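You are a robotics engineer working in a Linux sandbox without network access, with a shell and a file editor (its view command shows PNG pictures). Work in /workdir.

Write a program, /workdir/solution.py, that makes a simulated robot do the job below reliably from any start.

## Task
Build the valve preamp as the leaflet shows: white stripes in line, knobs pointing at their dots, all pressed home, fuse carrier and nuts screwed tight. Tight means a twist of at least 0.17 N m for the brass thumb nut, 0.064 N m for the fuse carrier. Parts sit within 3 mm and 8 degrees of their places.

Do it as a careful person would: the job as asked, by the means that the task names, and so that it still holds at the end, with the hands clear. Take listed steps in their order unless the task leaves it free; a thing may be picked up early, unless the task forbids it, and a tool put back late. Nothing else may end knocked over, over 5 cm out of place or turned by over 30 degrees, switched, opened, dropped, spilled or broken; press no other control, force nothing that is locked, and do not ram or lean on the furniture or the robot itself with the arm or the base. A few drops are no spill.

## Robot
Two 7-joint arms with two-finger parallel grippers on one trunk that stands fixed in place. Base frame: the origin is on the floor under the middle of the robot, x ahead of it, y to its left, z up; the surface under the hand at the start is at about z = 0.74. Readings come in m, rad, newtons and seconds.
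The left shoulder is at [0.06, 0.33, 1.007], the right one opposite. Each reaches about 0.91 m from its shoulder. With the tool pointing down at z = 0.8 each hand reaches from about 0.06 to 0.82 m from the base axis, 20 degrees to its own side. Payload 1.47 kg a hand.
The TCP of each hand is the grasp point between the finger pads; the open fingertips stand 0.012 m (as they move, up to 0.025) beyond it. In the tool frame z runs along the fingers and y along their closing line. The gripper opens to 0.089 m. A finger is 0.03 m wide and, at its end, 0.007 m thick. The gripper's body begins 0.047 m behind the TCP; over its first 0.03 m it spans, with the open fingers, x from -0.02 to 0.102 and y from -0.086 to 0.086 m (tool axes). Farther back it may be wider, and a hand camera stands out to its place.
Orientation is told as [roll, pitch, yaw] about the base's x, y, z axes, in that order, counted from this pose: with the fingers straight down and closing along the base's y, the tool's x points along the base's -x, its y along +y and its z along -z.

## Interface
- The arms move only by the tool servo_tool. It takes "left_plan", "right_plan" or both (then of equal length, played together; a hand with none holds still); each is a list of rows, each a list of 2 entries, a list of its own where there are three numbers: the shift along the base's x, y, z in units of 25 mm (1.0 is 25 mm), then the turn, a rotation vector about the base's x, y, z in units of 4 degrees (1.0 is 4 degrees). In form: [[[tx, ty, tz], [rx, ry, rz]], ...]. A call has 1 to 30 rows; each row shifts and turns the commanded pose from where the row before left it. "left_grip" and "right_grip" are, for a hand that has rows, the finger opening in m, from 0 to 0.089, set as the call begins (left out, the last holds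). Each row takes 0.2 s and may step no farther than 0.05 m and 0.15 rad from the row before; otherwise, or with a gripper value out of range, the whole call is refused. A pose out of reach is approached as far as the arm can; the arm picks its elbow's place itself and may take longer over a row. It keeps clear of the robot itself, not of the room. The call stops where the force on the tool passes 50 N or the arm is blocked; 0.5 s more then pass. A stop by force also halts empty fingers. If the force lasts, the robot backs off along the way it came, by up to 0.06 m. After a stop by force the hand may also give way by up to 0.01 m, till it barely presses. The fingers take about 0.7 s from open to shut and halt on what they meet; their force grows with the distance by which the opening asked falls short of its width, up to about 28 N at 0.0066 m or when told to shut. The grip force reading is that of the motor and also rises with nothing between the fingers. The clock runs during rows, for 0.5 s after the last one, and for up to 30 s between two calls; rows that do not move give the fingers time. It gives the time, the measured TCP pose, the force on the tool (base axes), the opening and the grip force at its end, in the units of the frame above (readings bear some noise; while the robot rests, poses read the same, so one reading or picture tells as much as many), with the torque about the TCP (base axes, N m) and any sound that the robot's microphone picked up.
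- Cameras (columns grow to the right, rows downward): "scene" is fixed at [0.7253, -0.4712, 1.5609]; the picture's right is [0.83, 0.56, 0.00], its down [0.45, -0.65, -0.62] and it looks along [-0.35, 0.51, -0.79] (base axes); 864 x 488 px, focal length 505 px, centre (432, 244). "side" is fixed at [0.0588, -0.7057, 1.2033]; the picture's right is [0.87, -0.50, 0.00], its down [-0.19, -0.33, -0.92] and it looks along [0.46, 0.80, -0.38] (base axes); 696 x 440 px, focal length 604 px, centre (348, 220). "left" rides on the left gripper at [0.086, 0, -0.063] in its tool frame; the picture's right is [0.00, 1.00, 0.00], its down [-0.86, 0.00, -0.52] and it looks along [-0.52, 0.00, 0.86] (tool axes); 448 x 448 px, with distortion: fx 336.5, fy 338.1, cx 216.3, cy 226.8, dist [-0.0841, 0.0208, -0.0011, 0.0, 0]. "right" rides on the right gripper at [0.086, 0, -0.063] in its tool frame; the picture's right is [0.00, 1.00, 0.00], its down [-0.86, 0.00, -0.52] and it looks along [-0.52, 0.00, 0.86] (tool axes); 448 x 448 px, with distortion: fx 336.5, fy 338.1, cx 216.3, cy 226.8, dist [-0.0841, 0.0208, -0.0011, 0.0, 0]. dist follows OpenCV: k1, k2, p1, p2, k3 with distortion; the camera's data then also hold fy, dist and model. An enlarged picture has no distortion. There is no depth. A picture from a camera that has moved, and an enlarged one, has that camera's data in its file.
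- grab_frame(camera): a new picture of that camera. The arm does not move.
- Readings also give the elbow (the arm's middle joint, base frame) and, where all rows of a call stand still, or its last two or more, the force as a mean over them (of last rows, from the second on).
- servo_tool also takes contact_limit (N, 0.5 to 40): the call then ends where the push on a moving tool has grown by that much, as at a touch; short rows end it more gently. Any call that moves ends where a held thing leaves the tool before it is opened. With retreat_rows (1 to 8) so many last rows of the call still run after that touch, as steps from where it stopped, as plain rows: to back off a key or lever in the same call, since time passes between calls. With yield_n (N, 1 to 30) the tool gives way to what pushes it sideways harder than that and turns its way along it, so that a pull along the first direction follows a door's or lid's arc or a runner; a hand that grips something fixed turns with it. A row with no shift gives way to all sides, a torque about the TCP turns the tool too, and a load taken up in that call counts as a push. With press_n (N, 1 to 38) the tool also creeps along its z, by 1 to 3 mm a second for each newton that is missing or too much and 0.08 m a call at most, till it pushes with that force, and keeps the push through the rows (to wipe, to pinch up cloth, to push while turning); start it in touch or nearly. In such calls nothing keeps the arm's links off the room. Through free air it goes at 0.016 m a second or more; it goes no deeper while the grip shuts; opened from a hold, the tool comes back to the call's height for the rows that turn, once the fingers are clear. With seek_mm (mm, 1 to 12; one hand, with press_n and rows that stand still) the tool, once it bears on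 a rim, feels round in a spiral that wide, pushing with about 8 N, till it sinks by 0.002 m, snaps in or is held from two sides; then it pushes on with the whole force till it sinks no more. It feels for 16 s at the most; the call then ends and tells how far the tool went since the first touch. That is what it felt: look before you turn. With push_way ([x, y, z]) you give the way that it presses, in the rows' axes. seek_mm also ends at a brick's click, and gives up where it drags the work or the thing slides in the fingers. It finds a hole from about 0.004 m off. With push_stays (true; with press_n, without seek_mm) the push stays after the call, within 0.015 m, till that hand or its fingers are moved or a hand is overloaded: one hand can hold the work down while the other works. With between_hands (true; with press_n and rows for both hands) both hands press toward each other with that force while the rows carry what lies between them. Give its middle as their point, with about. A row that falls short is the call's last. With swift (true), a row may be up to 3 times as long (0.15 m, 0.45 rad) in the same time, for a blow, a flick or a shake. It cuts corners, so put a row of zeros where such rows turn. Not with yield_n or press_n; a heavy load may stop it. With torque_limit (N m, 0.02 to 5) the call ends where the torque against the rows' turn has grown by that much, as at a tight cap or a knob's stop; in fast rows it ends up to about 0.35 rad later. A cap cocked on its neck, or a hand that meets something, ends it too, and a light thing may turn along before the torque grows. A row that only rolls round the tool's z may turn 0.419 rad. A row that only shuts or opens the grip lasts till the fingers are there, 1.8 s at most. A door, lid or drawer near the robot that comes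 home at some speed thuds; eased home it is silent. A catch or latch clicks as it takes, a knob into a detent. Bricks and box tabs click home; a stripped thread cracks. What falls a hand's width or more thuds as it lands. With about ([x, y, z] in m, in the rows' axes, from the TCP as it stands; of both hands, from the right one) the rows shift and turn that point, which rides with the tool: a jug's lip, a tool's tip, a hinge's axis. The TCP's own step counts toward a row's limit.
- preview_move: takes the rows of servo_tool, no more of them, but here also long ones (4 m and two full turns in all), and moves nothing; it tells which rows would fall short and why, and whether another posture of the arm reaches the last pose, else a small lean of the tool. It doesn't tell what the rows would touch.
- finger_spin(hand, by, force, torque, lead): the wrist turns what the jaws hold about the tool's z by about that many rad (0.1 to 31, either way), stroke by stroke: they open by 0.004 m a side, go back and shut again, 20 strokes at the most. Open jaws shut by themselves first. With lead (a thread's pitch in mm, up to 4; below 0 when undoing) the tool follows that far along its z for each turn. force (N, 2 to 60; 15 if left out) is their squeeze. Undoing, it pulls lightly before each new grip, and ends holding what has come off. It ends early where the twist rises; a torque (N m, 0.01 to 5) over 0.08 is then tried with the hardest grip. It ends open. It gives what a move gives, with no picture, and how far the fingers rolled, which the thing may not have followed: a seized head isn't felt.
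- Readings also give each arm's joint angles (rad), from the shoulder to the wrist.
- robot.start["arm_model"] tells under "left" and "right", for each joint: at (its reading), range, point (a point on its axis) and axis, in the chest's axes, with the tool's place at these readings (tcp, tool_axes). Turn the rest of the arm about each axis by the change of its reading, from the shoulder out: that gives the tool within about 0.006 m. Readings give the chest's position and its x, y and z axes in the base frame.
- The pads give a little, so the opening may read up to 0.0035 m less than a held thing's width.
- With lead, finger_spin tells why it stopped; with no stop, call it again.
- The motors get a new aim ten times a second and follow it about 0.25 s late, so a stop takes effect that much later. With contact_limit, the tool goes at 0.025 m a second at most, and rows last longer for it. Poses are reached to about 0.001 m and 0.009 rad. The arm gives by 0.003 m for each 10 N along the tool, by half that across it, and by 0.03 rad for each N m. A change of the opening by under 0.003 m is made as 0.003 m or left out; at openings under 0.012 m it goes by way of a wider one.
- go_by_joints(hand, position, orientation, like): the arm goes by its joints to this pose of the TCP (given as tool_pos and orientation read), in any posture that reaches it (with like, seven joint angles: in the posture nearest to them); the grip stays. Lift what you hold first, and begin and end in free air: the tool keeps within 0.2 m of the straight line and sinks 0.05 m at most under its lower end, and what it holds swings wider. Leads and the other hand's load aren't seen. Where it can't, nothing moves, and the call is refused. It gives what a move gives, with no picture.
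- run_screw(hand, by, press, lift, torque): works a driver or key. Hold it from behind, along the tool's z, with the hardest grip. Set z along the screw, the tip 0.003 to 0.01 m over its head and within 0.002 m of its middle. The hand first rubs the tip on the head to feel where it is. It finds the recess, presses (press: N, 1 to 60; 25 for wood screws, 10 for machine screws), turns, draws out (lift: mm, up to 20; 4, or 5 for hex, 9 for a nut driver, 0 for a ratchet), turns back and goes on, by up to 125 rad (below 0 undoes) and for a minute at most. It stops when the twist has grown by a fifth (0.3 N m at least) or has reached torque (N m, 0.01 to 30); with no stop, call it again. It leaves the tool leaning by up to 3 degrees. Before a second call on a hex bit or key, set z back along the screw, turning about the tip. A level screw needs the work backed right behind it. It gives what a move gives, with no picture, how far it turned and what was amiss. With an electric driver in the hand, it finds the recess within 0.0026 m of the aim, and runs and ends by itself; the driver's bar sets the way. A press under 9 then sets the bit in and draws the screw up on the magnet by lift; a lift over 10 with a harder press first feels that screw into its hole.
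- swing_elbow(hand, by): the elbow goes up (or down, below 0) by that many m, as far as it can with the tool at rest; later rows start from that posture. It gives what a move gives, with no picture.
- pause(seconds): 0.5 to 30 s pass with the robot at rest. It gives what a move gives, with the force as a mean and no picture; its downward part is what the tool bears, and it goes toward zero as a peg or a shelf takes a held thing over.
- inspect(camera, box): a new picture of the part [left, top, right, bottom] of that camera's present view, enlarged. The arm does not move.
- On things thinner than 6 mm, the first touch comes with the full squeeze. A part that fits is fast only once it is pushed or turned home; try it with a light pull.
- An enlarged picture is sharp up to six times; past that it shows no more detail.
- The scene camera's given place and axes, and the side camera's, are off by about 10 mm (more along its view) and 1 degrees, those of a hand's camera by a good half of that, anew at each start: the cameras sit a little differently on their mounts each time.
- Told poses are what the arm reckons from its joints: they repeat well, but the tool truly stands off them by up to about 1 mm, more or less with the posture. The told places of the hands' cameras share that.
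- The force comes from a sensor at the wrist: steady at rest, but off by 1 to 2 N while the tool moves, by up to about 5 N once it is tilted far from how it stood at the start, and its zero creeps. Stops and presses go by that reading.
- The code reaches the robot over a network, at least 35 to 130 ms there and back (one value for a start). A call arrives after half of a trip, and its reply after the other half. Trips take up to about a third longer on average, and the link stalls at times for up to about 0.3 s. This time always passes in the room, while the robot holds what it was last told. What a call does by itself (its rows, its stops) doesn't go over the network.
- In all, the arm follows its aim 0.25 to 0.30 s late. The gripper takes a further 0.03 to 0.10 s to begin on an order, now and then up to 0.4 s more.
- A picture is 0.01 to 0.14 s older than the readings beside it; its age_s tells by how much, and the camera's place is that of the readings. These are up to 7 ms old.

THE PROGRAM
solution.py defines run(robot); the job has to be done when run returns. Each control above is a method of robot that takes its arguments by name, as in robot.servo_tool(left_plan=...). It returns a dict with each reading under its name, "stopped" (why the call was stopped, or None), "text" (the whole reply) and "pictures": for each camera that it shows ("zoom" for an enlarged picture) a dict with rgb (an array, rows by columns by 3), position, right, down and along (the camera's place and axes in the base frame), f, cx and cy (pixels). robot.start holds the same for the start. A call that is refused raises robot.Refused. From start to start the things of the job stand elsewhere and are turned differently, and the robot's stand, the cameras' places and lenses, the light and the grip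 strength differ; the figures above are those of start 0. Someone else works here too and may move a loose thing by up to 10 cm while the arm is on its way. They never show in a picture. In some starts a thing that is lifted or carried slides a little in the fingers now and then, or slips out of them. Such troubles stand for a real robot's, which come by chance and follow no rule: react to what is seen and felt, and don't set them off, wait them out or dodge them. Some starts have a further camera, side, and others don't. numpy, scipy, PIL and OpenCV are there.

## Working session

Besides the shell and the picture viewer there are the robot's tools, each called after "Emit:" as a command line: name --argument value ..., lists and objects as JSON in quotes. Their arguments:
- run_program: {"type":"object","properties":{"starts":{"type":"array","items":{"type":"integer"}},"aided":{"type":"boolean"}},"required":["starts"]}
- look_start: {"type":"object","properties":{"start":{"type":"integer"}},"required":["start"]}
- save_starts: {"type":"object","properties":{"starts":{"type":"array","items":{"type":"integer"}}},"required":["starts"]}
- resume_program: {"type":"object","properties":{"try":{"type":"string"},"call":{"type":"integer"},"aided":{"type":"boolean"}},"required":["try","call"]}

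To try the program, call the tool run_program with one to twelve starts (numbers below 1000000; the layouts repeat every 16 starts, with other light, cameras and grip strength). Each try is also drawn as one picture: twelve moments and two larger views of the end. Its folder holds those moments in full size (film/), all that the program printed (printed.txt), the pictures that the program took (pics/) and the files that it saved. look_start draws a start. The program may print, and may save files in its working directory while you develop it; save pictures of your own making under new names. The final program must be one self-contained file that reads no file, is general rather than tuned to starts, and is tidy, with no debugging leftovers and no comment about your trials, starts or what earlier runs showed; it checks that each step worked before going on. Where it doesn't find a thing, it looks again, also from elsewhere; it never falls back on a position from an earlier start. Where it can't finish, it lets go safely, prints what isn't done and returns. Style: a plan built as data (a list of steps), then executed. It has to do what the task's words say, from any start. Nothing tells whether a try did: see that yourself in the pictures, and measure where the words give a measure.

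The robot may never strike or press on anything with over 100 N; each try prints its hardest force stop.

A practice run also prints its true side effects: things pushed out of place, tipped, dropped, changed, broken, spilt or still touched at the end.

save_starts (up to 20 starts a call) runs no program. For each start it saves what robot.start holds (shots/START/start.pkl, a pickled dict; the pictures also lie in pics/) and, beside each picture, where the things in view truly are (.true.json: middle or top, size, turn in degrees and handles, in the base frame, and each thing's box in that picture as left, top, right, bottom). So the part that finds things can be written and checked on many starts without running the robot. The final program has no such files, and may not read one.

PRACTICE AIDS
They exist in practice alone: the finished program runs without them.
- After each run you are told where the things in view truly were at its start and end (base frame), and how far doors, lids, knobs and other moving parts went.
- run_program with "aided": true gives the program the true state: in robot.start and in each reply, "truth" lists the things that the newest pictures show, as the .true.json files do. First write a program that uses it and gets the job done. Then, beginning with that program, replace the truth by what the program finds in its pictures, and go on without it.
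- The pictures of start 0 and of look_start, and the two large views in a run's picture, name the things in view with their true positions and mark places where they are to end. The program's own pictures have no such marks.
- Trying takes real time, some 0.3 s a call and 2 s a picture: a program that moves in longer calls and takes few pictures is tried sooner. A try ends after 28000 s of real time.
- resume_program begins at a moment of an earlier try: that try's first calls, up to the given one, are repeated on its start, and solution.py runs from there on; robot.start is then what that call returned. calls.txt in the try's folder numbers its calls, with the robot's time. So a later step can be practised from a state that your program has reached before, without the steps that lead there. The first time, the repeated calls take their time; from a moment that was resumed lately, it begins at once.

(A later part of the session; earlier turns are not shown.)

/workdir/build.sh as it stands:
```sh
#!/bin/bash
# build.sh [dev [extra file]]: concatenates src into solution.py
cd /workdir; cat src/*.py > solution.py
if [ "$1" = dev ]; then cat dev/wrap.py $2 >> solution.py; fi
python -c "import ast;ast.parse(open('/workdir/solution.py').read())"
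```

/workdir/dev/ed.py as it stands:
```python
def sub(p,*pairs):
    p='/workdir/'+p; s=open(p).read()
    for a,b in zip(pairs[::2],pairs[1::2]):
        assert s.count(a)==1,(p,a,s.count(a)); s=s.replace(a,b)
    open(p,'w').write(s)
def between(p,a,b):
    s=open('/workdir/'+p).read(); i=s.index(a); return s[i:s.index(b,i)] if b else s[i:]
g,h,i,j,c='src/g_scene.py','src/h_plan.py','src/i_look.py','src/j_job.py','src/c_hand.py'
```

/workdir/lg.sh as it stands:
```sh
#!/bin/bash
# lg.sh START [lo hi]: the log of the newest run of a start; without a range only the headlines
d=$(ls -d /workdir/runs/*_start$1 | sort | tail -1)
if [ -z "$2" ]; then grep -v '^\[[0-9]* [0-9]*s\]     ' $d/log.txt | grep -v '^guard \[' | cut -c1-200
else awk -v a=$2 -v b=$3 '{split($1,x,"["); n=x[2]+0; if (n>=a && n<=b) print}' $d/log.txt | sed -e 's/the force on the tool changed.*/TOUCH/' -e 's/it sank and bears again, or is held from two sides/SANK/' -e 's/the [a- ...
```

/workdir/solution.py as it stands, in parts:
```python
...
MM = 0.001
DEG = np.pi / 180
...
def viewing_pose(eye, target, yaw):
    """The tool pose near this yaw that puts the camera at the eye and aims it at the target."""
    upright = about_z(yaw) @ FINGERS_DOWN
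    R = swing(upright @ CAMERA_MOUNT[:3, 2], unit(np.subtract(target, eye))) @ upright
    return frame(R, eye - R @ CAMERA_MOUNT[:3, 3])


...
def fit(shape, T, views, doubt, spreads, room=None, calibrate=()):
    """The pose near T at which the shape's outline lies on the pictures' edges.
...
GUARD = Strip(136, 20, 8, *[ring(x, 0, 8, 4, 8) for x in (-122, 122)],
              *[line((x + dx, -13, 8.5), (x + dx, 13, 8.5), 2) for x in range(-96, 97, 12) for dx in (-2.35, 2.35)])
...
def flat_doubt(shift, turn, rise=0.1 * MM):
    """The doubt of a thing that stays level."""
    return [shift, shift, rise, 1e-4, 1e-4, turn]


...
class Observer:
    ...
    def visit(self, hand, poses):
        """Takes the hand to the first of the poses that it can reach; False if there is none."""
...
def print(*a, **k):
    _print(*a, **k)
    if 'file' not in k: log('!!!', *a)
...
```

```bash
cd /workdir; ./lg.sh 3 1118 1141; echo ...; ./lg.sh 3 1210 1228; echo; ./lg.sh 8 630 638; echo; ./lg.sh 8 1355 1369; echo; ./lg.sh 14 395 405; echo; ./lg.sh 8 1098 1125
```

```text
[1118] r 9 {yield_n: 1.5, right_grip: 0.012} (706.2 -73.1 937.0 y-119.0 l13.1,-7.4) F [-3.2  1.7  0.2] Mz 0.120 w 24.9 
[1119] r 5 {right_grip: 0.032} (706.9 -74.0 937.7 y-119.5 l13.0,-7.5) F [-1.4  0.7  0.2] Mz -0.050 w 32.1 
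[1120] r 6  (707.0 -73.2 937.1 y-87.2 l15.3,0.6) F [-1.1  1.1  0.2] Mz -0.040 w 32.1 
[1121] r 9 {yield_n: 1.5, right_grip: 0.01} (706.5 -72.5 936.9 y-119.0 l13.6,-7.4) F [-1.1  3.2  0. ] Mz 0.070 w 24.9 
[1122] r 5 {right_grip: 0.032} (706.7 -73.2 937.3 y-119.0 l13.6,-7.4) F [-0.9  0.8  0. ] Mz -0.040 w 32.1 
[1123] r 6  (707.4 -73.7 937.8 y-87.6 l15.1,0.7) F [-1.4  1.1  0.3] Mz -0.070 w 32.1 
[1124] r 9 {yield_n: 1.5, right_grip: 0.008} (706.2 -73.1 937.2 y-119.0 l13.1,-6.9) F [-3.6  1.2 -0.1] Mz 0.150 w 24.9 
[1125] r 5 {right_grip: 0.032} (706.8 -73.8 937.9 y-119.5 l13.0,-7.0) F [-1.1  0.7  0.1] Mz -0.050 w 32.1 
[1126] r 6  (707.1 -73.5 937.4 y-87.2 l15.1,0.6) F [-1.4  1.   0.1] Mz -0.050 w 32.1 
[1127] r 9 {yield_n: 1.5, right_grip: 0.006} (706.3 -72.8 937.0 y-118.8 l13.3,-7.3) F [-3.9  1.2  0.4] Mz 0.110 w 24.9 
[1128] r 5 {right_grip: 0.032} (707.3 -73.6 937.2 y-119.0 l13.2,-7.4) F [-1.1  0.8  0.1] Mz -0.060 w 32.1 
[1129] r 6  (707.0 -73.6 938.6 y-87.4 l15.1,0.7) F [-1.2  1.3  0.2] Mz -0.050 w 32.1 
[1130] r 9 {yield_n: 1.5, right_grip: 0.004} (706.4 -72.6 938.2 y-118.9 l13.3,-7.5) F [-1.7  2.5 -0.2] Mz 0.090 w 24.9 
[1131] r 5 {right_grip: 0.032} (706.7 -73.1 938.0 y-119.5 l13.3,-7.1) F [-1.1  1.   0.1] Mz -0.050 w 32.1 
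[1132] r 6  (707.3 -73.2 937.4 y-87.3 l14.8,0.3) F [-1.3  1.1  0.2] Mz -0.030 w 32.1 
[1133] r 9 {yield_n: 1.5, right_grip: 0.002} (706.3 -72.8 937.2 y-118.8 l13.0,-7.1) F [-3.1  1.3 -0.1] Mz 0.110 w 24.9 
[1134] r 5 {right_grip: 0.032} (707.0 -72.9 938.0 y-119.3 l12.9,-7.3) F [-0.9  0.7  0.2] Mz -0.040 w 32.1 
[1135] r 6  (707.0 -73.5 937.2 y-87.6 l15.2,0.5) F [-1.1  1.1  0.2] Mz -0.030 w 32.1 
[1136] r 9 {yield_n: 1.5, right_grip: 0.0} (706.2 -72.8 937.1 y-118.9 l13.4,-7.4) F [-2.7  1.7  0.3] Mz 0.130 w 24.9 
[1137] r 5 {right_grip: 0.032} (706.8 -73.9 937.4 y-118.9 l13.4,-7.4) F [-0.9  0.8  0.3] Mz -0.050 w 32.1 
[1138] r 6  (707.3 -72.9 937.3 y-87.7 l14.8,0.5) F [-1.3  1.1  0.1] Mz -0.050 w 32.1 
[1139] r 5 {right_grip: 0.032} (707.3 -73.0 937.2 y-87.8 l14.8,0.6) F [-1.3  1.1  0. ] Mz -0.060 w 32.1 
[1140] r 5  (707.0 -72.5 973.0 y-87.8 l14.8,0.6) F [-1.2  1.2  0.2] Mz -0.050 w 32.1 
[1140] !!! right thumb nut: the nut does not come tight
[1141] r 30  (338.6 -481.3 1144.1 y151.2 l-0.1,-0.2) F [-0.3  1.1  0.2] Mz 0.000 w 32.1 
...
[1210] r 2  (706.2 -73.8 937.7 y-87.2 l14.8,0.4) F [-1.3  1.2  0.3] Mz -0.040 w 34.5 
[1211] r 2  (707.5 -74.2 937.6 y-87.8 l15.3,0.6) F [-1.2  1.   0.4] Mz -0.050 w 34.5 
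[1212] r 5 {right_grip: 0.022} (707.0 -74.2 937.8 y-87.9 l15.4,0.7) F [-2.1  0.9  0.9] Mz -0.050 w 24.3 
[1213] r 23 {yield_n: 1.5, right_grip: 0.022} (706.8 -72.8 938.2 y128.2 l-11.1,-9.6) F [1.3 3.3 0.4] Mz 0.160 w 24.9 
[1214] r 5 {right_grip: 0.032} (706.4 -72.3 937.7 y128.2 l-11.1,-9.6) F [-0.6  0.5  0.5] Mz 0.010 w 31.5 
[1215] r 20  (706.8 -75.0 937.1 y-87.5 l14.9,0.8) F [-1.   1.   0.3] Mz -0.030 w 31.5 
[1216] r 9 {yield_n: 1.5, right_grip: 0.02} (705.6 -74.2 936.9 y-119.5 l13.2,-7.0) F [-4.8  2.1  0.2] Mz 0.100 w 24.9 
[1217] r 5 {right_grip: 0.032} (705.6 -74.2 936.9 y-119.5 l13.2,-7.0) F [-0.9  0.7  0.2] Mz -0.050 w 32.4 
[1218] r 6  (707.6 -76.1 938.1 y-87.6 l15.1,0.6) F [-1.1  1.2  0.3] Mz -0.040 w 32.4 
[1219] r 9 {yield_n: 1.5, right_grip: 0.018} (705.6 -74.5 937.9 y-119.2 l13.1,-6.9) F [-4.7  2.2  0.5] Mz 0.170 w 24.9 
[1220] r 5 {right_grip: 0.032} (706.8 -76.5 938.2 y-119.2 l12.9,-7.4) F [-1.1  0.7  0.2] Mz -0.060 w 32.1 
[1221] r 6  (706.3 -74.4 937.9 y-87.7 l15.2,0.7) F [-1.2  1.1  0.4] Mz -0.050 w 32.1 
[1222] r 9 {yield_n: 1.5, right_grip: 0.018} (705.9 -73.8 937.8 y-118.9 l13.3,-7.5) F [-2.8  2.8  0.5] Mz 0.200 w 24.9 
[1223] r 5 {right_grip: 0.032} (706.5 -75.0 937.7 y-119.5 l13.3,-7.6) F [-0.9  0.8  0.4] Mz -0.050 w 32.1 
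[1224] r 6  (706.9 -74.0 937.6 y-87.6 l15.2,0.5) F [-1.3  1.1  0.4] Mz -0.050 w 32.1 
[1225] r 5 {right_grip: 0.032} (706.9 -74.2 937.7 y-87.7 l15.2,0.5) F [-1.3  1.3  0.5] Mz -0.040 w 32.1 
[1226] r 5  (707.0 -74.1 973.5 y-87.2 l15.2,0.7) F [-1.2  1.5  0.6] Mz -0.040 w 32.1 
[1227] r 30  (338.6 -482.6 1143.4 y151.1 l0.4,-0.2) F [-0.9  0.8  0.6] Mz -0.010 w 32.1 
[1228] r 2  (338.4 -482.5 1143.5 y151.3 l0.3,-0.2) F [-0.9  1.   0.7] Mz -0.010 w 32.1 
[1228] !!! The preamp is built.

[630] l 3  (460.6 256.0 819.3 y-2.3 l-0.9,-30.3) F [ 1.1 -0.5 -1.5] Mz 0.060 w 52.9 
[631] check_before_pick d [-0.2  0.4 -0.1] r [-0. -0. -0.] like 0.84 0.0s
[632] l 2  (460.4 255.3 818.2 y-1.7 l-1.0,-30.3) F [ 0.9 -0.7 -1.1] Mz 0.080 w 52.9 
[633] l 9 {contact_limit: 4} (460.9 255.6 783.0 y-2.2 l-1.0,-29.7) F [ 1.  -1.  -1.4] Mz 0.100 w 52.9 
[634] l 2  (460.2 254.5 782.8 y-1.6 l-0.8,-30.2) F [ 0.9 -0.8 -1.2] Mz 0.080 w 52.9 
[635] l 2  (460.4 255.6 783.9 y-2.0 l-1.0,-30.2) F [ 1.  -0.9 -1.2] Mz 0.090 w 52.9 
[636] l 5 {left_grip: 0.0} (460.3 255.4 784.2 y-2.2 l-1.1,-30.1) F [ 3.1 -0.9  1.3] Mz 0.060 w 32.8 
[637] l 5  (459.6 254.7 818.4 y-2.2 l-1.1,-30.0) F [ 1.1 -0.7 -2.4] Mz 0.070 w 32.8 
[637] !!! transformer T1: the left hand has no way there
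[638] l 5  (460.0 255.1 854.0 y-2.0 l-0.9,-29.8) F [ 0.9 -0.9 -2.5] Mz 0.090 w 32.8 

[1355] l 24  (407.0 270.6 884.2 y139.8 l0.9,1.5) F [-0.2 -1.   0.6] Mz 0.010 w 88.7 
[1357] l 24  (386.4 323.1 883.9 y-100.0 l-1.9,0.2) F [ 0.  -1.1  0.6] Mz 0.010 w 88.7 
[1359] l 19  (338.5 482.4 1145.1 y-151.5 l0.1,0.2) F [-0.2 -1.1  0.6] Mz 0.010 w 88.7 
[1360] go_by l 0 {hand: left} (339.2 482.3 1144.1 y-151.5 l0.0,-0.3) F [-0.2 -1.2  0.6] Mz 0.020 w 88.7 
[1360] study nut (381.9 290.8 752.3 h180.0 ax -0.00 0.00 1.00) mid [381.9 290.8 760.3] [0.87, 0.87] mark None 0.4s
[1360] plan_move left nut w25.0 c2.0 pick (382.3 290.6 782.9 y150.0 l7.5,13.0) put (568.8 -164.0 942.8 y-48.5 l-11.2,-9.9) hole=False 1.4s
[1361] l 5 {left_grip: 0.044} (339.1 482.5 1144.3 y-151.5 l0.1,0.2) F [-0.2 -1.   0.5] Mz 0.010 w 44.0 
[1362] l 24  (382.7 290.2 818.2 y150.3 l7.2,13.0) F [-0.3 -0.9  0.7] Mz -0.020 w 44.0 
[1363] check_before_pick d [-0.3 -0.2  0. ] r [0. 0. 0.] like 0.79 0.0s
[1364] l 2  (382.6 290.4 817.3 y149.7 l7.3,13.0) F [-0.2 -1.   0.9] Mz -0.020 w 44.0 
[1365] l 2  (381.8 290.4 818.4 y149.7 l7.9,12.9) F [-0.3 -0.8  0.7] Mz -0.020 w 44.0 
[1366] l 9 {contact_limit: 4} (381.7 290.2 783.3 y150.3 l7.3,13.1) F [-0.4 -0.9  0.8] Mz -0.020 w 44.0 
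[1367] l 5 {left_grip: 0.0} (381.8 290.1 783.5 y150.3 l7.2,13.0) F [ 0. -1.  1.] Mz -0.020 w 24.8 
[1368] l 5  (381.3 290.4 818.3 y150.3 l7.2,13.0) F [-0.3 -0.8  0.2] Mz -0.020 w 24.8 
[1368] !!! right thumb nut: the left hand has no way there
[1369] l 5  (381.5 290.4 853.5 y150.3 l7.3,13.1) F [-0.5 -0.7  0.1] Mz -0.030 w 24.8 

[395] l 5  (586.6 374.7 918.0 y20.0 l0.9,-1.9) F [ 0.5 -0.2  0.4] Mz -0.010 w 44.4 
[396] l 5 {left_grip: 0.089} (586.6 374.7 918.0 y20.0 l0.9,-1.9) F [ 0.4 -0.3  0.4] Mz -0.010 w 88.4 
[398] l 24  (641.3 362.6 917.6 y140.0 l1.1,1.3) F [ 0.6 -0.4  0.4] Mz -0.010 w 88.4 
[400] l 24  (623.1 414.8 917.5 y-100.3 l-1.4,0.4) F [ 0.5 -0.4  0.4] Mz -0.020 w 88.4 
[402] l 22  (338.1 483.0 1144.1 y-150.9 l0.0,0.0) F [ 0.4 -0.4  0.4] Mz -0.020 w 88.4 
[403] go_by l 0 {hand: left} (339.3 482.7 1144.1 y-151.4 l-0.1,0.1) F [ 0.5 -0.6  0.6] Mz -0.010 w 88.4 
[403] study can (617.3 383.0 751.8 h-85.5 ax 0.00 0.00 1.00) mid [617.3 383.  793.1] [0.74, 0.74] mark None 0.3s
[403] plan_move left can w37.6 c0.7 pick (617.3 383.0 817.2 y-10.5 l0.0,0.0) put (644.2 139.9 868.7 y-85.5 l-0.0,0.0) hole=False 1.1s
[404] l 5 {left_grip: 0.0566} (339.1 482.7 1144.4 y-151.4 l0.0,0.0) F [ 0.5 -0.5  0.6] Mz -0.010 w 56.2 
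[404] !!! can over V1: the left hand has no way there
[405] l 30  (394.3 163.6 1130.0 y37.5 l-5.4,5.8) F [ 0.5 -0.5  0.5] Mz -0.020 w 56.2 

[1098] r 2  (480.1 -320.7 816.6 y-146.0 l-0.3,0.0) F [ 0.5 -0.2 -0.4] Mz 0.000 w 44.0 
[1099] r 8 {contact_limit: 4} (479.0 -321.7 783.2 y-146.0 l0.2,0.0) F [ 0.4  0.  -0.7] Mz 0.000 w 44.0 
[1100] r 2  (479.5 -320.4 781.9 y-146.0 l0.2,0.0) F [ 0.5 -0.3 -0.5] Mz 0.010 w 44.0 
[1101] r 2  (480.3 -322.4 783.0 y-146.0 l-0.3,0.0) F [ 0.5 -0.3 -0.7] Mz -0.010 w 44.0 
[1102] r 5 {right_grip: 0.0} (480.3 -322.3 783.0 y-146.0 l-0.3,0.0) F [ 0.5 -0.5 -0.5] Mz -0.010 w 24.5 
[1103] r 5  (479.4 -321.4 817.2 y-146.0 l-0.3,0.0) F [ 0.4 -0.1 -0.7] Mz -0.010 w 24.5 
[1104] r 25  (467.6 64.1 870.9 y-153.2 l0.0,-0.3) F [ 0.6 -0.1 -0.9] Mz 0.000 w 24.5 
[1105] held_pose d [ 2.1 -0.  -1. ] r [-0.3  5.  -6. ] [0.72, 0.75] 0.0s
[1106] check_before_put d [ 0.3 -0.3 -0. ] yaw 0.03 match 0.82 0.0s
[1106] !!! knob GAIN: the red knob has shifted in the fingers
[1107] r 5  (467.6 63.9 906.1 y-153.2 l0.0,-0.3) F [ 0.6 -0.1 -1.1] Mz 0.000 w 24.5 
[1108] held_pose d [ 1.8  0.1 -1.2] r [-0.4  5.1 -8. ] [0.69, 0.74] 0.0s
[1108] way_down right red knob w25.0 c1.6 pick (467.6 63.9 906.1 y-153.2 l0.0,-0.3) put (477.5 -326.6 781.1 y-161.4 l-1.6,4.8) hole=False 0.2s
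[1109] r 26  (477.8 -326.2 800.9 y-161.5 l-1.5,5.2) F [ 0.6 -0.2 -0.8] Mz 0.000 w 24.5 
[1110] held_pose d [0.3 0.1 0. ] r [-0.   0.2  0. ] [0.7, 0.72] 0.0s
[1111] check_before_put d [ 0.  -0.1 -0. ] yaw 0.00 match 0.82 0.0s
[1111] carry put (477.3 -326.8 781.2 y-161.4 l-1.7,5.0) 0.1s
[1112] r 3  (477.6 -327.3 786.0 y-161.5 l-1.7,4.9) F [ 0.4 -0.3 -1. ] Mz 0.000 w 24.5 
[1113] r 2  (477.6 -327.3 786.2 y-161.5 l-1.7,4.9) F [ 0.3 -0.1 -1. ] Mz 0.000 w 24.5 
[1114] r 6 {contact_limit: 2.5} (476.7 -326.0 783.0 y-161.5 l-1.7,4.9) F [ 0.6 -0.3 -0.5] Mz 0.000 w 24.5 TOUCH
[1115] r 5 {right_grip: 0.032} (476.7 -325.9 783.0 y-161.0 l-1.7,4.9) F [ 0.5 -0.2 -0.6] Mz 0.000 w 32.5 
[1116] r 5  (477.5 -326.1 817.9 y-161.0 l-1.7,4.8) F [ 0.4 -0.1 -0.9] Mz 0.000 w 32.5 
[1117] r 23  (338.8 -482.3 1143.9 y151.1 l0.1,0.4) F [ 0.7  0.  -0.9] Mz 0.000 w 32.5 
[1118] l 30  (392.7 162.4 1132.9 y36.9 l-5.3,6.1) F [-0.1 -0.6  0. ] Mz 0.010 w 88.7 
[1119] l 10  (405.9 85.9 1129.5 y-4.2 l-6.6,7.3) F [ 0.  -0.7  0. ] Mz 0.000 w 88.7 
[1124] l 10  (449.1 91.3 1086.0 y21.5 l-3.8,17.2) F [-0.2 -0.5  0.4] Mz -0.010 w 88.7 
```

```bash
cd /workdir; cat src/d_sight.py src/f_search.py; ./build.sh; python -m pyflakes solution.py 2>&1 | head; grep -n -i -E 'start [0-9]|trial|earlier|debug|truth|open\(|pickle|TODO' solution.py; awk 'length>130' solution.py | wc -l; awk 'length>140' solution.py | wc -l; wc solution.py
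```

```text
# ---------------------------------------------------------------- pictures, and fitting outlines to them

class View:
    """A picture from a hand's camera, and where it was taken from."""

    def __init__(self, shot, hand):
        self.hand = hand
        self.told = frame(np.array([shot['right'], shot['down'], shot['along']]).T, shot['position'])
        self.told_focal, self.centre = shot['f'], np.array([shot['cx'], shot['cy']]) - 0.5
        self.image = cv2.GaussianBlur(np.sqrt(shot['rgb'].astype(np.float32) / 255 + 0.01), (0, 0), 0.8)
        self.grain = float(np.median(distance(self.image[::4, 2::4], self.image[::4, ::4])))
        self.tool, self.opening = hand.pose, hand.opening
        self.mask_fingers()

    def mask_fingers(self):
        self.clear = np.zeros(self.image.shape[:2], np.uint8)
        self.clear[3:-3, 3:-3] = 1
        for finger in np.split(finger_balls(self.opening), 2):
            swollen = finger[:, None, :3] + (finger[:, None, 3:] + 1.2 * MM) * np.r_[np.eye(3), -np.eye(3)]
            for piece in (swollen[:15], swollen[15:24], swollen[22:]):
                self.mask(piece.reshape(-1, 3))

    def mask(self, points):
        """Rules out what is behind a solid with these corners, given in the tool's frame."""
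        corners = self.project(apply(self.tool, points))
        cv2.fillConvexPoly(self.clear, cv2.convexHull(np.clip(corners, -9999, 9999).astype(np.int32)), 0)

    @property
    def pose(self):
        return self.told @ small_motion(self.hand.mount_error)

    @property
    def eye(self):
        return self.pose[:3, 3]

    @property
    def focal(self):
        return self.told_focal * (1 + self.hand.mount_error[6])

    def project(self, points):
        pose = self.pose
        local = (points - pose[:3, 3]) @ pose[:3, :3]
        return local[..., :2] / np.maximum(local[..., 2:], MM) * self.focal + self.centre

    def sample(self, pixels, picture=None):
        picture = self.image if picture is None else picture
        flat = pixels.reshape(len(pixels), -1, 2).astype(np.float32)
        values = cv2.remap(picture, flat, None, cv2.INTER_LINEAR, borderMode=cv2.BORDER_REPLICATE)
        return values.reshape(pixels.shape[:-1] + picture.shape[2:])

    def shows(self, points, room):
        """Which of the points are in the picture, behind neither a finger nor a thing of the room."""
        if not len(points):
            return np.zeros(0, bool)
        shown = self.sample(self.project(points), self.clear) > 0
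        if room is not None and shown.any():
            shown[shown] = room.in_sight(points[shown], self.eye)
        return shown

    def trace(self, shape, T, room):
        """The seen points of a shape's outline, their pixels, and the directions across it there."""
        points, tangents, seen = shape.outline(point(inverse(T), *self.eye))
        points, tangents = apply(T, points), tangents @ T[:3, :3].T
        seen = seen & self.shows(points, room)
        pixels = self.project(points[seen])
        ahead = unit(self.project(points[seen] + 0.1 * MM * tangents[seen]) - pixels)
        return points[seen], pixels, ahead[:, ::-1] * [-1, 1]


def edge_cues(view, shape, T, room, spread):
    """Edge strengths along short lines across the outline, and how fast each line's middle moves
    with the shape's pose and with the camera's mount, in units of the spread."""
    points, pixels, across = view.trace(shape, T, room)
    if not len(points):
        return np.zeros((0, len(OFFSETS))), np.zeros((0, 6)), np.zeros((0, 7))
    local = apply(inverse(view.pose), points)
    width = np.maximum(spread * view.focal / local[:, 2:], 0.9)
    line = pixels[:, None] + (width * (OFFSETS[:, None] + [-1 / 9, 0, 1 / 9]).ravel())[..., None] * across[:, None]
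    half_step = (np.maximum(width / 12, 0.7) * across)[:, None]
    strength = distance(view.sample(line + half_step), view.sample(line - half_step)) * view.sample(line, view.clear)
    strength = strength.reshape(len(points), -1, 3).max(2)
    strength = (strength / (strength.max(1, keepdims=True) + 0.015 + 2 * view.grain)) ** 3
    outward = np.sum(across * (pixels - view.centre), 1, keepdims=True)
    slope = np.c_[across * view.focal, -outward] / local[:, 2:] / width
    in_room = slope @ view.pose[:3, :3].T
    by_pose = np.c_[in_room, np.cross(points - point(T, *shape.middle), in_room)]
    return strength, by_pose, np.c_[-slope, -np.cross(local, slope), outward / width]


OFFSETS = np.linspace(-3, 3, 19)
MOUNT_DOUBT = np.r_[[6 * MM] * 3, [0.01] * 3, 0.006]


def fit(shape, T, views, doubt, spreads, room=None, calibrate=()):
    """The pose near T at which the shape's outline lies on the pictures' edges.

    doubt tells how far T may be off (x, y, z and turns about them, or a 6 x 6 matrix of such
    motions); the edges are sought within ever smaller spreads, given in mm. The mounts of the
    cameras on the hands in calibrate are corrected along with it.
    """
    motions = np.diag(doubt) if np.ndim(doubt) == 1 else doubt
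    state = np.concatenate([np.zeros(6)] + [hand.mount_error / MOUNT_DOUBT for hand in calibrate])
    for spread in spreads:
        strengths, rates = [], []
        for view in views:
            strength, by_pose, by_mount = edge_cues(view, shape, T, room, spread * MM)
            strengths.append(strength)
            rates.append(np.hstack([by_pose @ motions] + [by_mount * MOUNT_DOUBT * (hand is view.hand)
                                                          for hand in calibrate]))
        strength, rate, step = np.vstack(strengths), np.vstack(rates), np.zeros(len(state))
        for _ in range(6):
            weight = strength * np.exp(-0.5 * (OFFSETS - (rate @ step)[:, None]) ** 2)
            total = weight.sum(1) + 1e-9
            weighted = rate.T * total / (total + 0.25) / 4
            step = np.linalg.solve(weighted @ rate + np.eye(len(state)), weighted @ (weight @ OFFSETS / total) - state)
        state += step
        motion, middle = motions @ step[:6], point(T, *shape.middle)
        T = frame(rotation(motion[3:]), middle + motion[:3]) @ moved(T, -middle)
        for hand, error in zip(calibrate, state[6:].reshape(-1, 7)):
            hand.mount_error = error * MOUNT_DOUBT
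    return T


def sharpness(across, along, grain):
    """Near 1 for a clear edge that runs the expected way, from the squared changes across and along it."""
    return across / (across + 5 * along + (0.012 + 1.5 * grain) ** 2)


def edge_match(view, shape, T, room):
    """The sharpness of the picture at each seen point of the shape's outline."""
    points, pixels, across = view.trace(shape, T, room)
    if not len(points):
        return np.zeros(0)
    slack = np.maximum(0.5 * MM * view.focal / distance(points, view.eye), 1)[:, None]
    line = pixels[:, None] + (slack * np.linspace(-1, 1, 5))[..., None] * across[:, None]
    changes = (distance(view.sample(line + way[:, None]), view.sample(line - way[:, None])) ** 2
               for way in (across, across[:, ::-1] * [-1, 1]))
    return sharpness(*changes, view.grain).max(1)


COLOURS = ['red', 'yellow', 'blue', 'dark', 'white']


def colour_match(image):
    """How much each pixel of a view's image looks like each of COLOURS, from 0 to 1."""
    warm, cool = np.log(image[..., 0] / image[..., 1]), np.log(image[..., 2] / image[..., 1])
    bright = image.max(-1)
    red, blue = ramp(warm, 0.12, 0.28), ramp(cool, 0.1, 0.2)
    yellow = ramp(cool, -0.17, -0.33) * (1 - ramp(warm, 0.25, 0.4))
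    dark = ramp(bright, 0.58, 0.38) * (1 - red) * (1 - blue)
    white = ramp(warm, -0.19, -0.09) * ramp(cool, -0.11, -0.05) * ramp(bright, 0.4, 0.55) * (1 - red) * (1 - blue)
    return np.stack([red, yellow, blue, dark, white], -1)


def likeness(shape, T, views, room):
    """How well the pictures agree with the shape at T: from 0, not at all, to 1."""
    edges, colours = [np.full(12, 0.4)], [np.full(3, 0.5)]
    for view in views:
        edges.append(edge_match(view, shape, T, room))
        points, colour, seen = shape.patches(point(inverse(T), *view.eye))
        points = apply(T, points)
        seen = seen & view.shows(points, room)
        if seen.any():
            colours.append(colour_match(view.sample(view.project(points[seen])))[np.arange(seen.sum()), colour[seen]])
    edge, colour = np.concatenate(edges).mean(), np.concatenate(colours).mean()
    return edge * (0.45 + 0.55 * min(colour / 0.6, 1)) if len(colours) > 1 else edge


# ---------------------------------------------------------------- searching the table

class Lookout:
    """The pictures taken from one spot, turned to look straight down and boiled down to maps:
    how sharp an edge is near for each of eight directions, then how well each colour matches."""

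    SIZE, PIXEL, DIRECTIONS = 800, 1.4 * MM, 8

    def __init__(self, views):
        self.views, self.eye = views, views[0].eye
        self.focal = (self.eye[2] - MAT) / self.PIXEL
        self.maps = np.zeros((self.DIRECTIONS + len(COLOURS), self.SIZE, self.SIZE), np.int8)
        self.clear = np.zeros((self.SIZE, self.SIZE), bool)
        corners = np.c_[grid([-0.1, 0.1], [-0.1, 0.1]), [MAT - self.eye[2]] * 4] + self.eye
        for view in views:
            warp = cv2.getPerspectiveTransform(*(np.float32(camera.project(corners)) for camera in (view, self)))
            clear = cv2.warpPerspective(view.clear, warp, self.clear.shape, flags=cv2.INTER_NEAREST)
            left, top, width, height = cv2.boundingRect(clear)
            box = np.s_[top:top + height, left:left + width]
            smooth = cv2.GaussianBlur(view.image, (0, 0), 0.35 * view.focal / self.focal)
            image = cv2.warpPerspective(smooth, warp, self.clear.shape, borderMode=cv2.BORDER_REPLICATE)[box]
            fresh = (clear[box] > 0) & ~self.clear[box]
            for layer, values in zip(self.maps, self.layers(image, view.grain)):
                layer[box][fresh] = 200 * (values[fresh] - 0.5)
            self.clear[box] |= fresh

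    def layers(self, image, grain):
        dx, dy = (cv2.Sobel(image, cv2.CV_32F, *order, scale=0.25) for order in ((1, 0), (0, 1)))
        xx, xy, yy = ((a * b) @ np.ones(3, np.float32) for a, b in ((dx, dx), (dx, dy), (dy, dy)))
        for angle in np.arange(self.DIRECTIONS) * np.pi / self.DIRECTIONS:
            c, s = np.float32([np.cos(angle), np.sin(angle)])
            along = c * c * xx + 2 * c * s * xy + s * s * yy
            sharp = sharpness(xx + yy - along, along, grain + 0.025)
            yield cv2.GaussianBlur(cv2.dilate(sharp, np.ones((3, 3))), (0, 0), 0.8)
        yield from np.moveaxis(colour_match(image), -1, 0)

    def project(self, points):
        return (points[..., :2] - self.eye[:2]) * self.focal / (self.eye[2] - points[..., 2:]) + self.SIZE / 2

    def index(self, points):
        """Where the points are in a flattened map."""
        return np.clip(np.rint(self.project(points)), 0, self.SIZE - 1).astype(np.int32) @ np.int32([1, self.SIZE])

    def scores(self, shape, turns, places):
        """Summed edge and colour clues, and their counts, for each turn of the shape round each of
        these places of its middle, which lie close together."""
        centre = places.mean(0)
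        eye, into_room = (self.eye - centre) @ turns + shape.middle, np.swapaxes(turns, -1, -2)
        points, tangents, edge_seen = shape.outline(eye)
        points = (points - shape.middle) @ into_room + centre
        ahead = self.project(points + MM * tangents @ into_room) - self.project(points)
        directions = np.rint(np.arctan2(ahead[..., 1], ahead[..., 0]) / np.pi * self.DIRECTIONS) % self.DIRECTIONS
        patches, colours, patch_seen = shape.patches(eye)
        patches = (patches - shape.middle) @ into_room + centre
        shifts = self.index(places) - self.index(centre)
        result = []
        for spots, layer, seen in ((points, directions, edge_seen), (patches, self.DIRECTIONS + colours, patch_seen)):
            spots = (self.index(spots) + layer * self.SIZE ** 2).astype(np.int32)
            sums = [self.maps.take(row[shown, None] + shifts, mode='clip').sum(0) for row, shown in zip(spots, seen)]
            result += [np.array(sums) / 200, np.repeat(seen.sum(1)[:, None], len(places), 1)]
        return np.array(result)


def search(shape, turns, places, lookouts, room, count):
    """The likeliest few (score, pose) of the shape, turned by one of turns, with its middle at one of places."""
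    if isinstance(shape, Turned) and len(places):
        layer = Lookout.DIRECTIONS + COLOURS.index(shape.colours[shape.main])
        clues = np.array([lookout.maps[layer].take(lookout.index(places)) for lookout in lookouts], float)
        places = places[clues.sum(0) > -25 * (clues != 0).sum(0)]
    if not len(places):
        return []
    totals = np.zeros((4, len(turns), len(places)))
    cells = np.unique(np.c_[places[:, :2] // 0.07, places[:, 2] // 0.02], axis=0, return_inverse=True)[1].ravel()
    for lookout in lookouts:
        shown = lookout.clear.take(lookout.index(places))
        if room is not None and shown.any():
            shown[shown] = room.in_sight(places[shown] + 0.005 * UP, lookout.eye)
        for cell in np.unique(cells[shown]):
            chosen = np.flatnonzero(shown & (cells == cell))
            totals[..., chosen] += lookout.scores(shape, turns, places[chosen])
    scores = (totals[0] - 15) / (totals[1] + 60) + 0.4 * totals[2] / (totals[3] + 8)
    best, found = scores.max(0), []
    while len(found) < count and best.max() > -1:
        k = best.argmax()
        turn = turns[scores[:, k].argmax()]
        found.append((best[k], frame(turn, places[k] - turn @ shape.middle)))
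        best[distance(places, places[k]) < 0.02] = -1
    return found
python3.13: No module named pyflakes
3
0
  2065  12770 103841 solution.py
```

```bash
cd /workdir; cat > /tmp/e4.py <<'EOF'
import sys; sys.path.insert(0,'/workdir/dev')
from ed import *
EOF
awk 'length>130 {print FILENAME": "FNR": "$0}' src/*.py; python - <<'EOF'
import ast,re
s=open('/workdir/solution.py').read(); t=ast.parse(s)
names=[n.name for n in ast.walk(t) if isinstance(n,(ast.FunctionDef,ast.ClassDef))]+[x.id for n in t.body if isinstance(n,ast.Assign) for x in n.targets if isinstance(x,ast.Name)]
print('unused:',[n for n in set(names) if len(re.findall(r'\b'+n+r'\b',s))<2])
EOF
```

```text
src/i_look.py: 111:                 if self.visit(hand, [viewing_pose(eye - [back, 0, back / 2], target, side * yaw * DEG) for back in (0, 0.05, 0.1)]):
src/i_look.py: 131:             for bearing, size, away in ((210, 0.26, 0.29), (240, 0.14, 0.2), (330, 0.26, 0.29), (30, 0.14, 0.2), (120, 0.2, 0.26)):
src/i_look.py: 201:         pose = fit(shape, start, views, flat_doubt(MM, 0.01 * (not part.upright or shape is GUARD), 0.3 * MM), [1.5, 1, 0.7, 0.5], room)
unused: ['run']
```

```bash
cd /workdir; cat > /tmp/e4.py <<'EOF'
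import sys; sys.path.insert(0,'/workdir/dev')
from ed import *
sub(i,'''                if self.visit(hand, [viewing_pose(eye - [back, 0, back / 2], target, side * yaw * DEG) for back in (0, 0.05, 0.1)]):
''','''                poses = [viewing_pose(eye - [back, 0, back / 2], target, side * yaw * DEG) for back in (0, 0.05, 0.1)]
                if self.visit(hand, poses):
''','''(330, 0.26, 0.29), (30, 0.14, 0.2), (120, 0.2, 0.26)):''','''(330, 0.26, 0.29),
                                        (30, 0.14, 0.2), (120, 0.2, 0.26)):''',
'''        pose = fit(shape, start, views, flat_doubt(MM, 0.01 * (not part.upright or shape is GUARD), 0.3 * MM), [1.5, 1, 0.7, 0.5], room)
''','''        doubt = flat_doubt(MM, 0.01 * (not part.upright or shape is GUARD), 0.3 * MM)
        pose = fit(shape, start, views, doubt, [1.5, 1, 0.7, 0.5], room)
''')
EOF
python /tmp/e4.py; ./build.sh; cp solution.py data/sol041_clean.py; tail -5 solution.py; grep -c 'DEV' solution.py
```

```text
def run(robot):
    undone = Builder(robot).build(PLAN)
    print('Not done: ' + ', '.join(step.name for step in undone) if undone else 'The preamp is built.')
0
```

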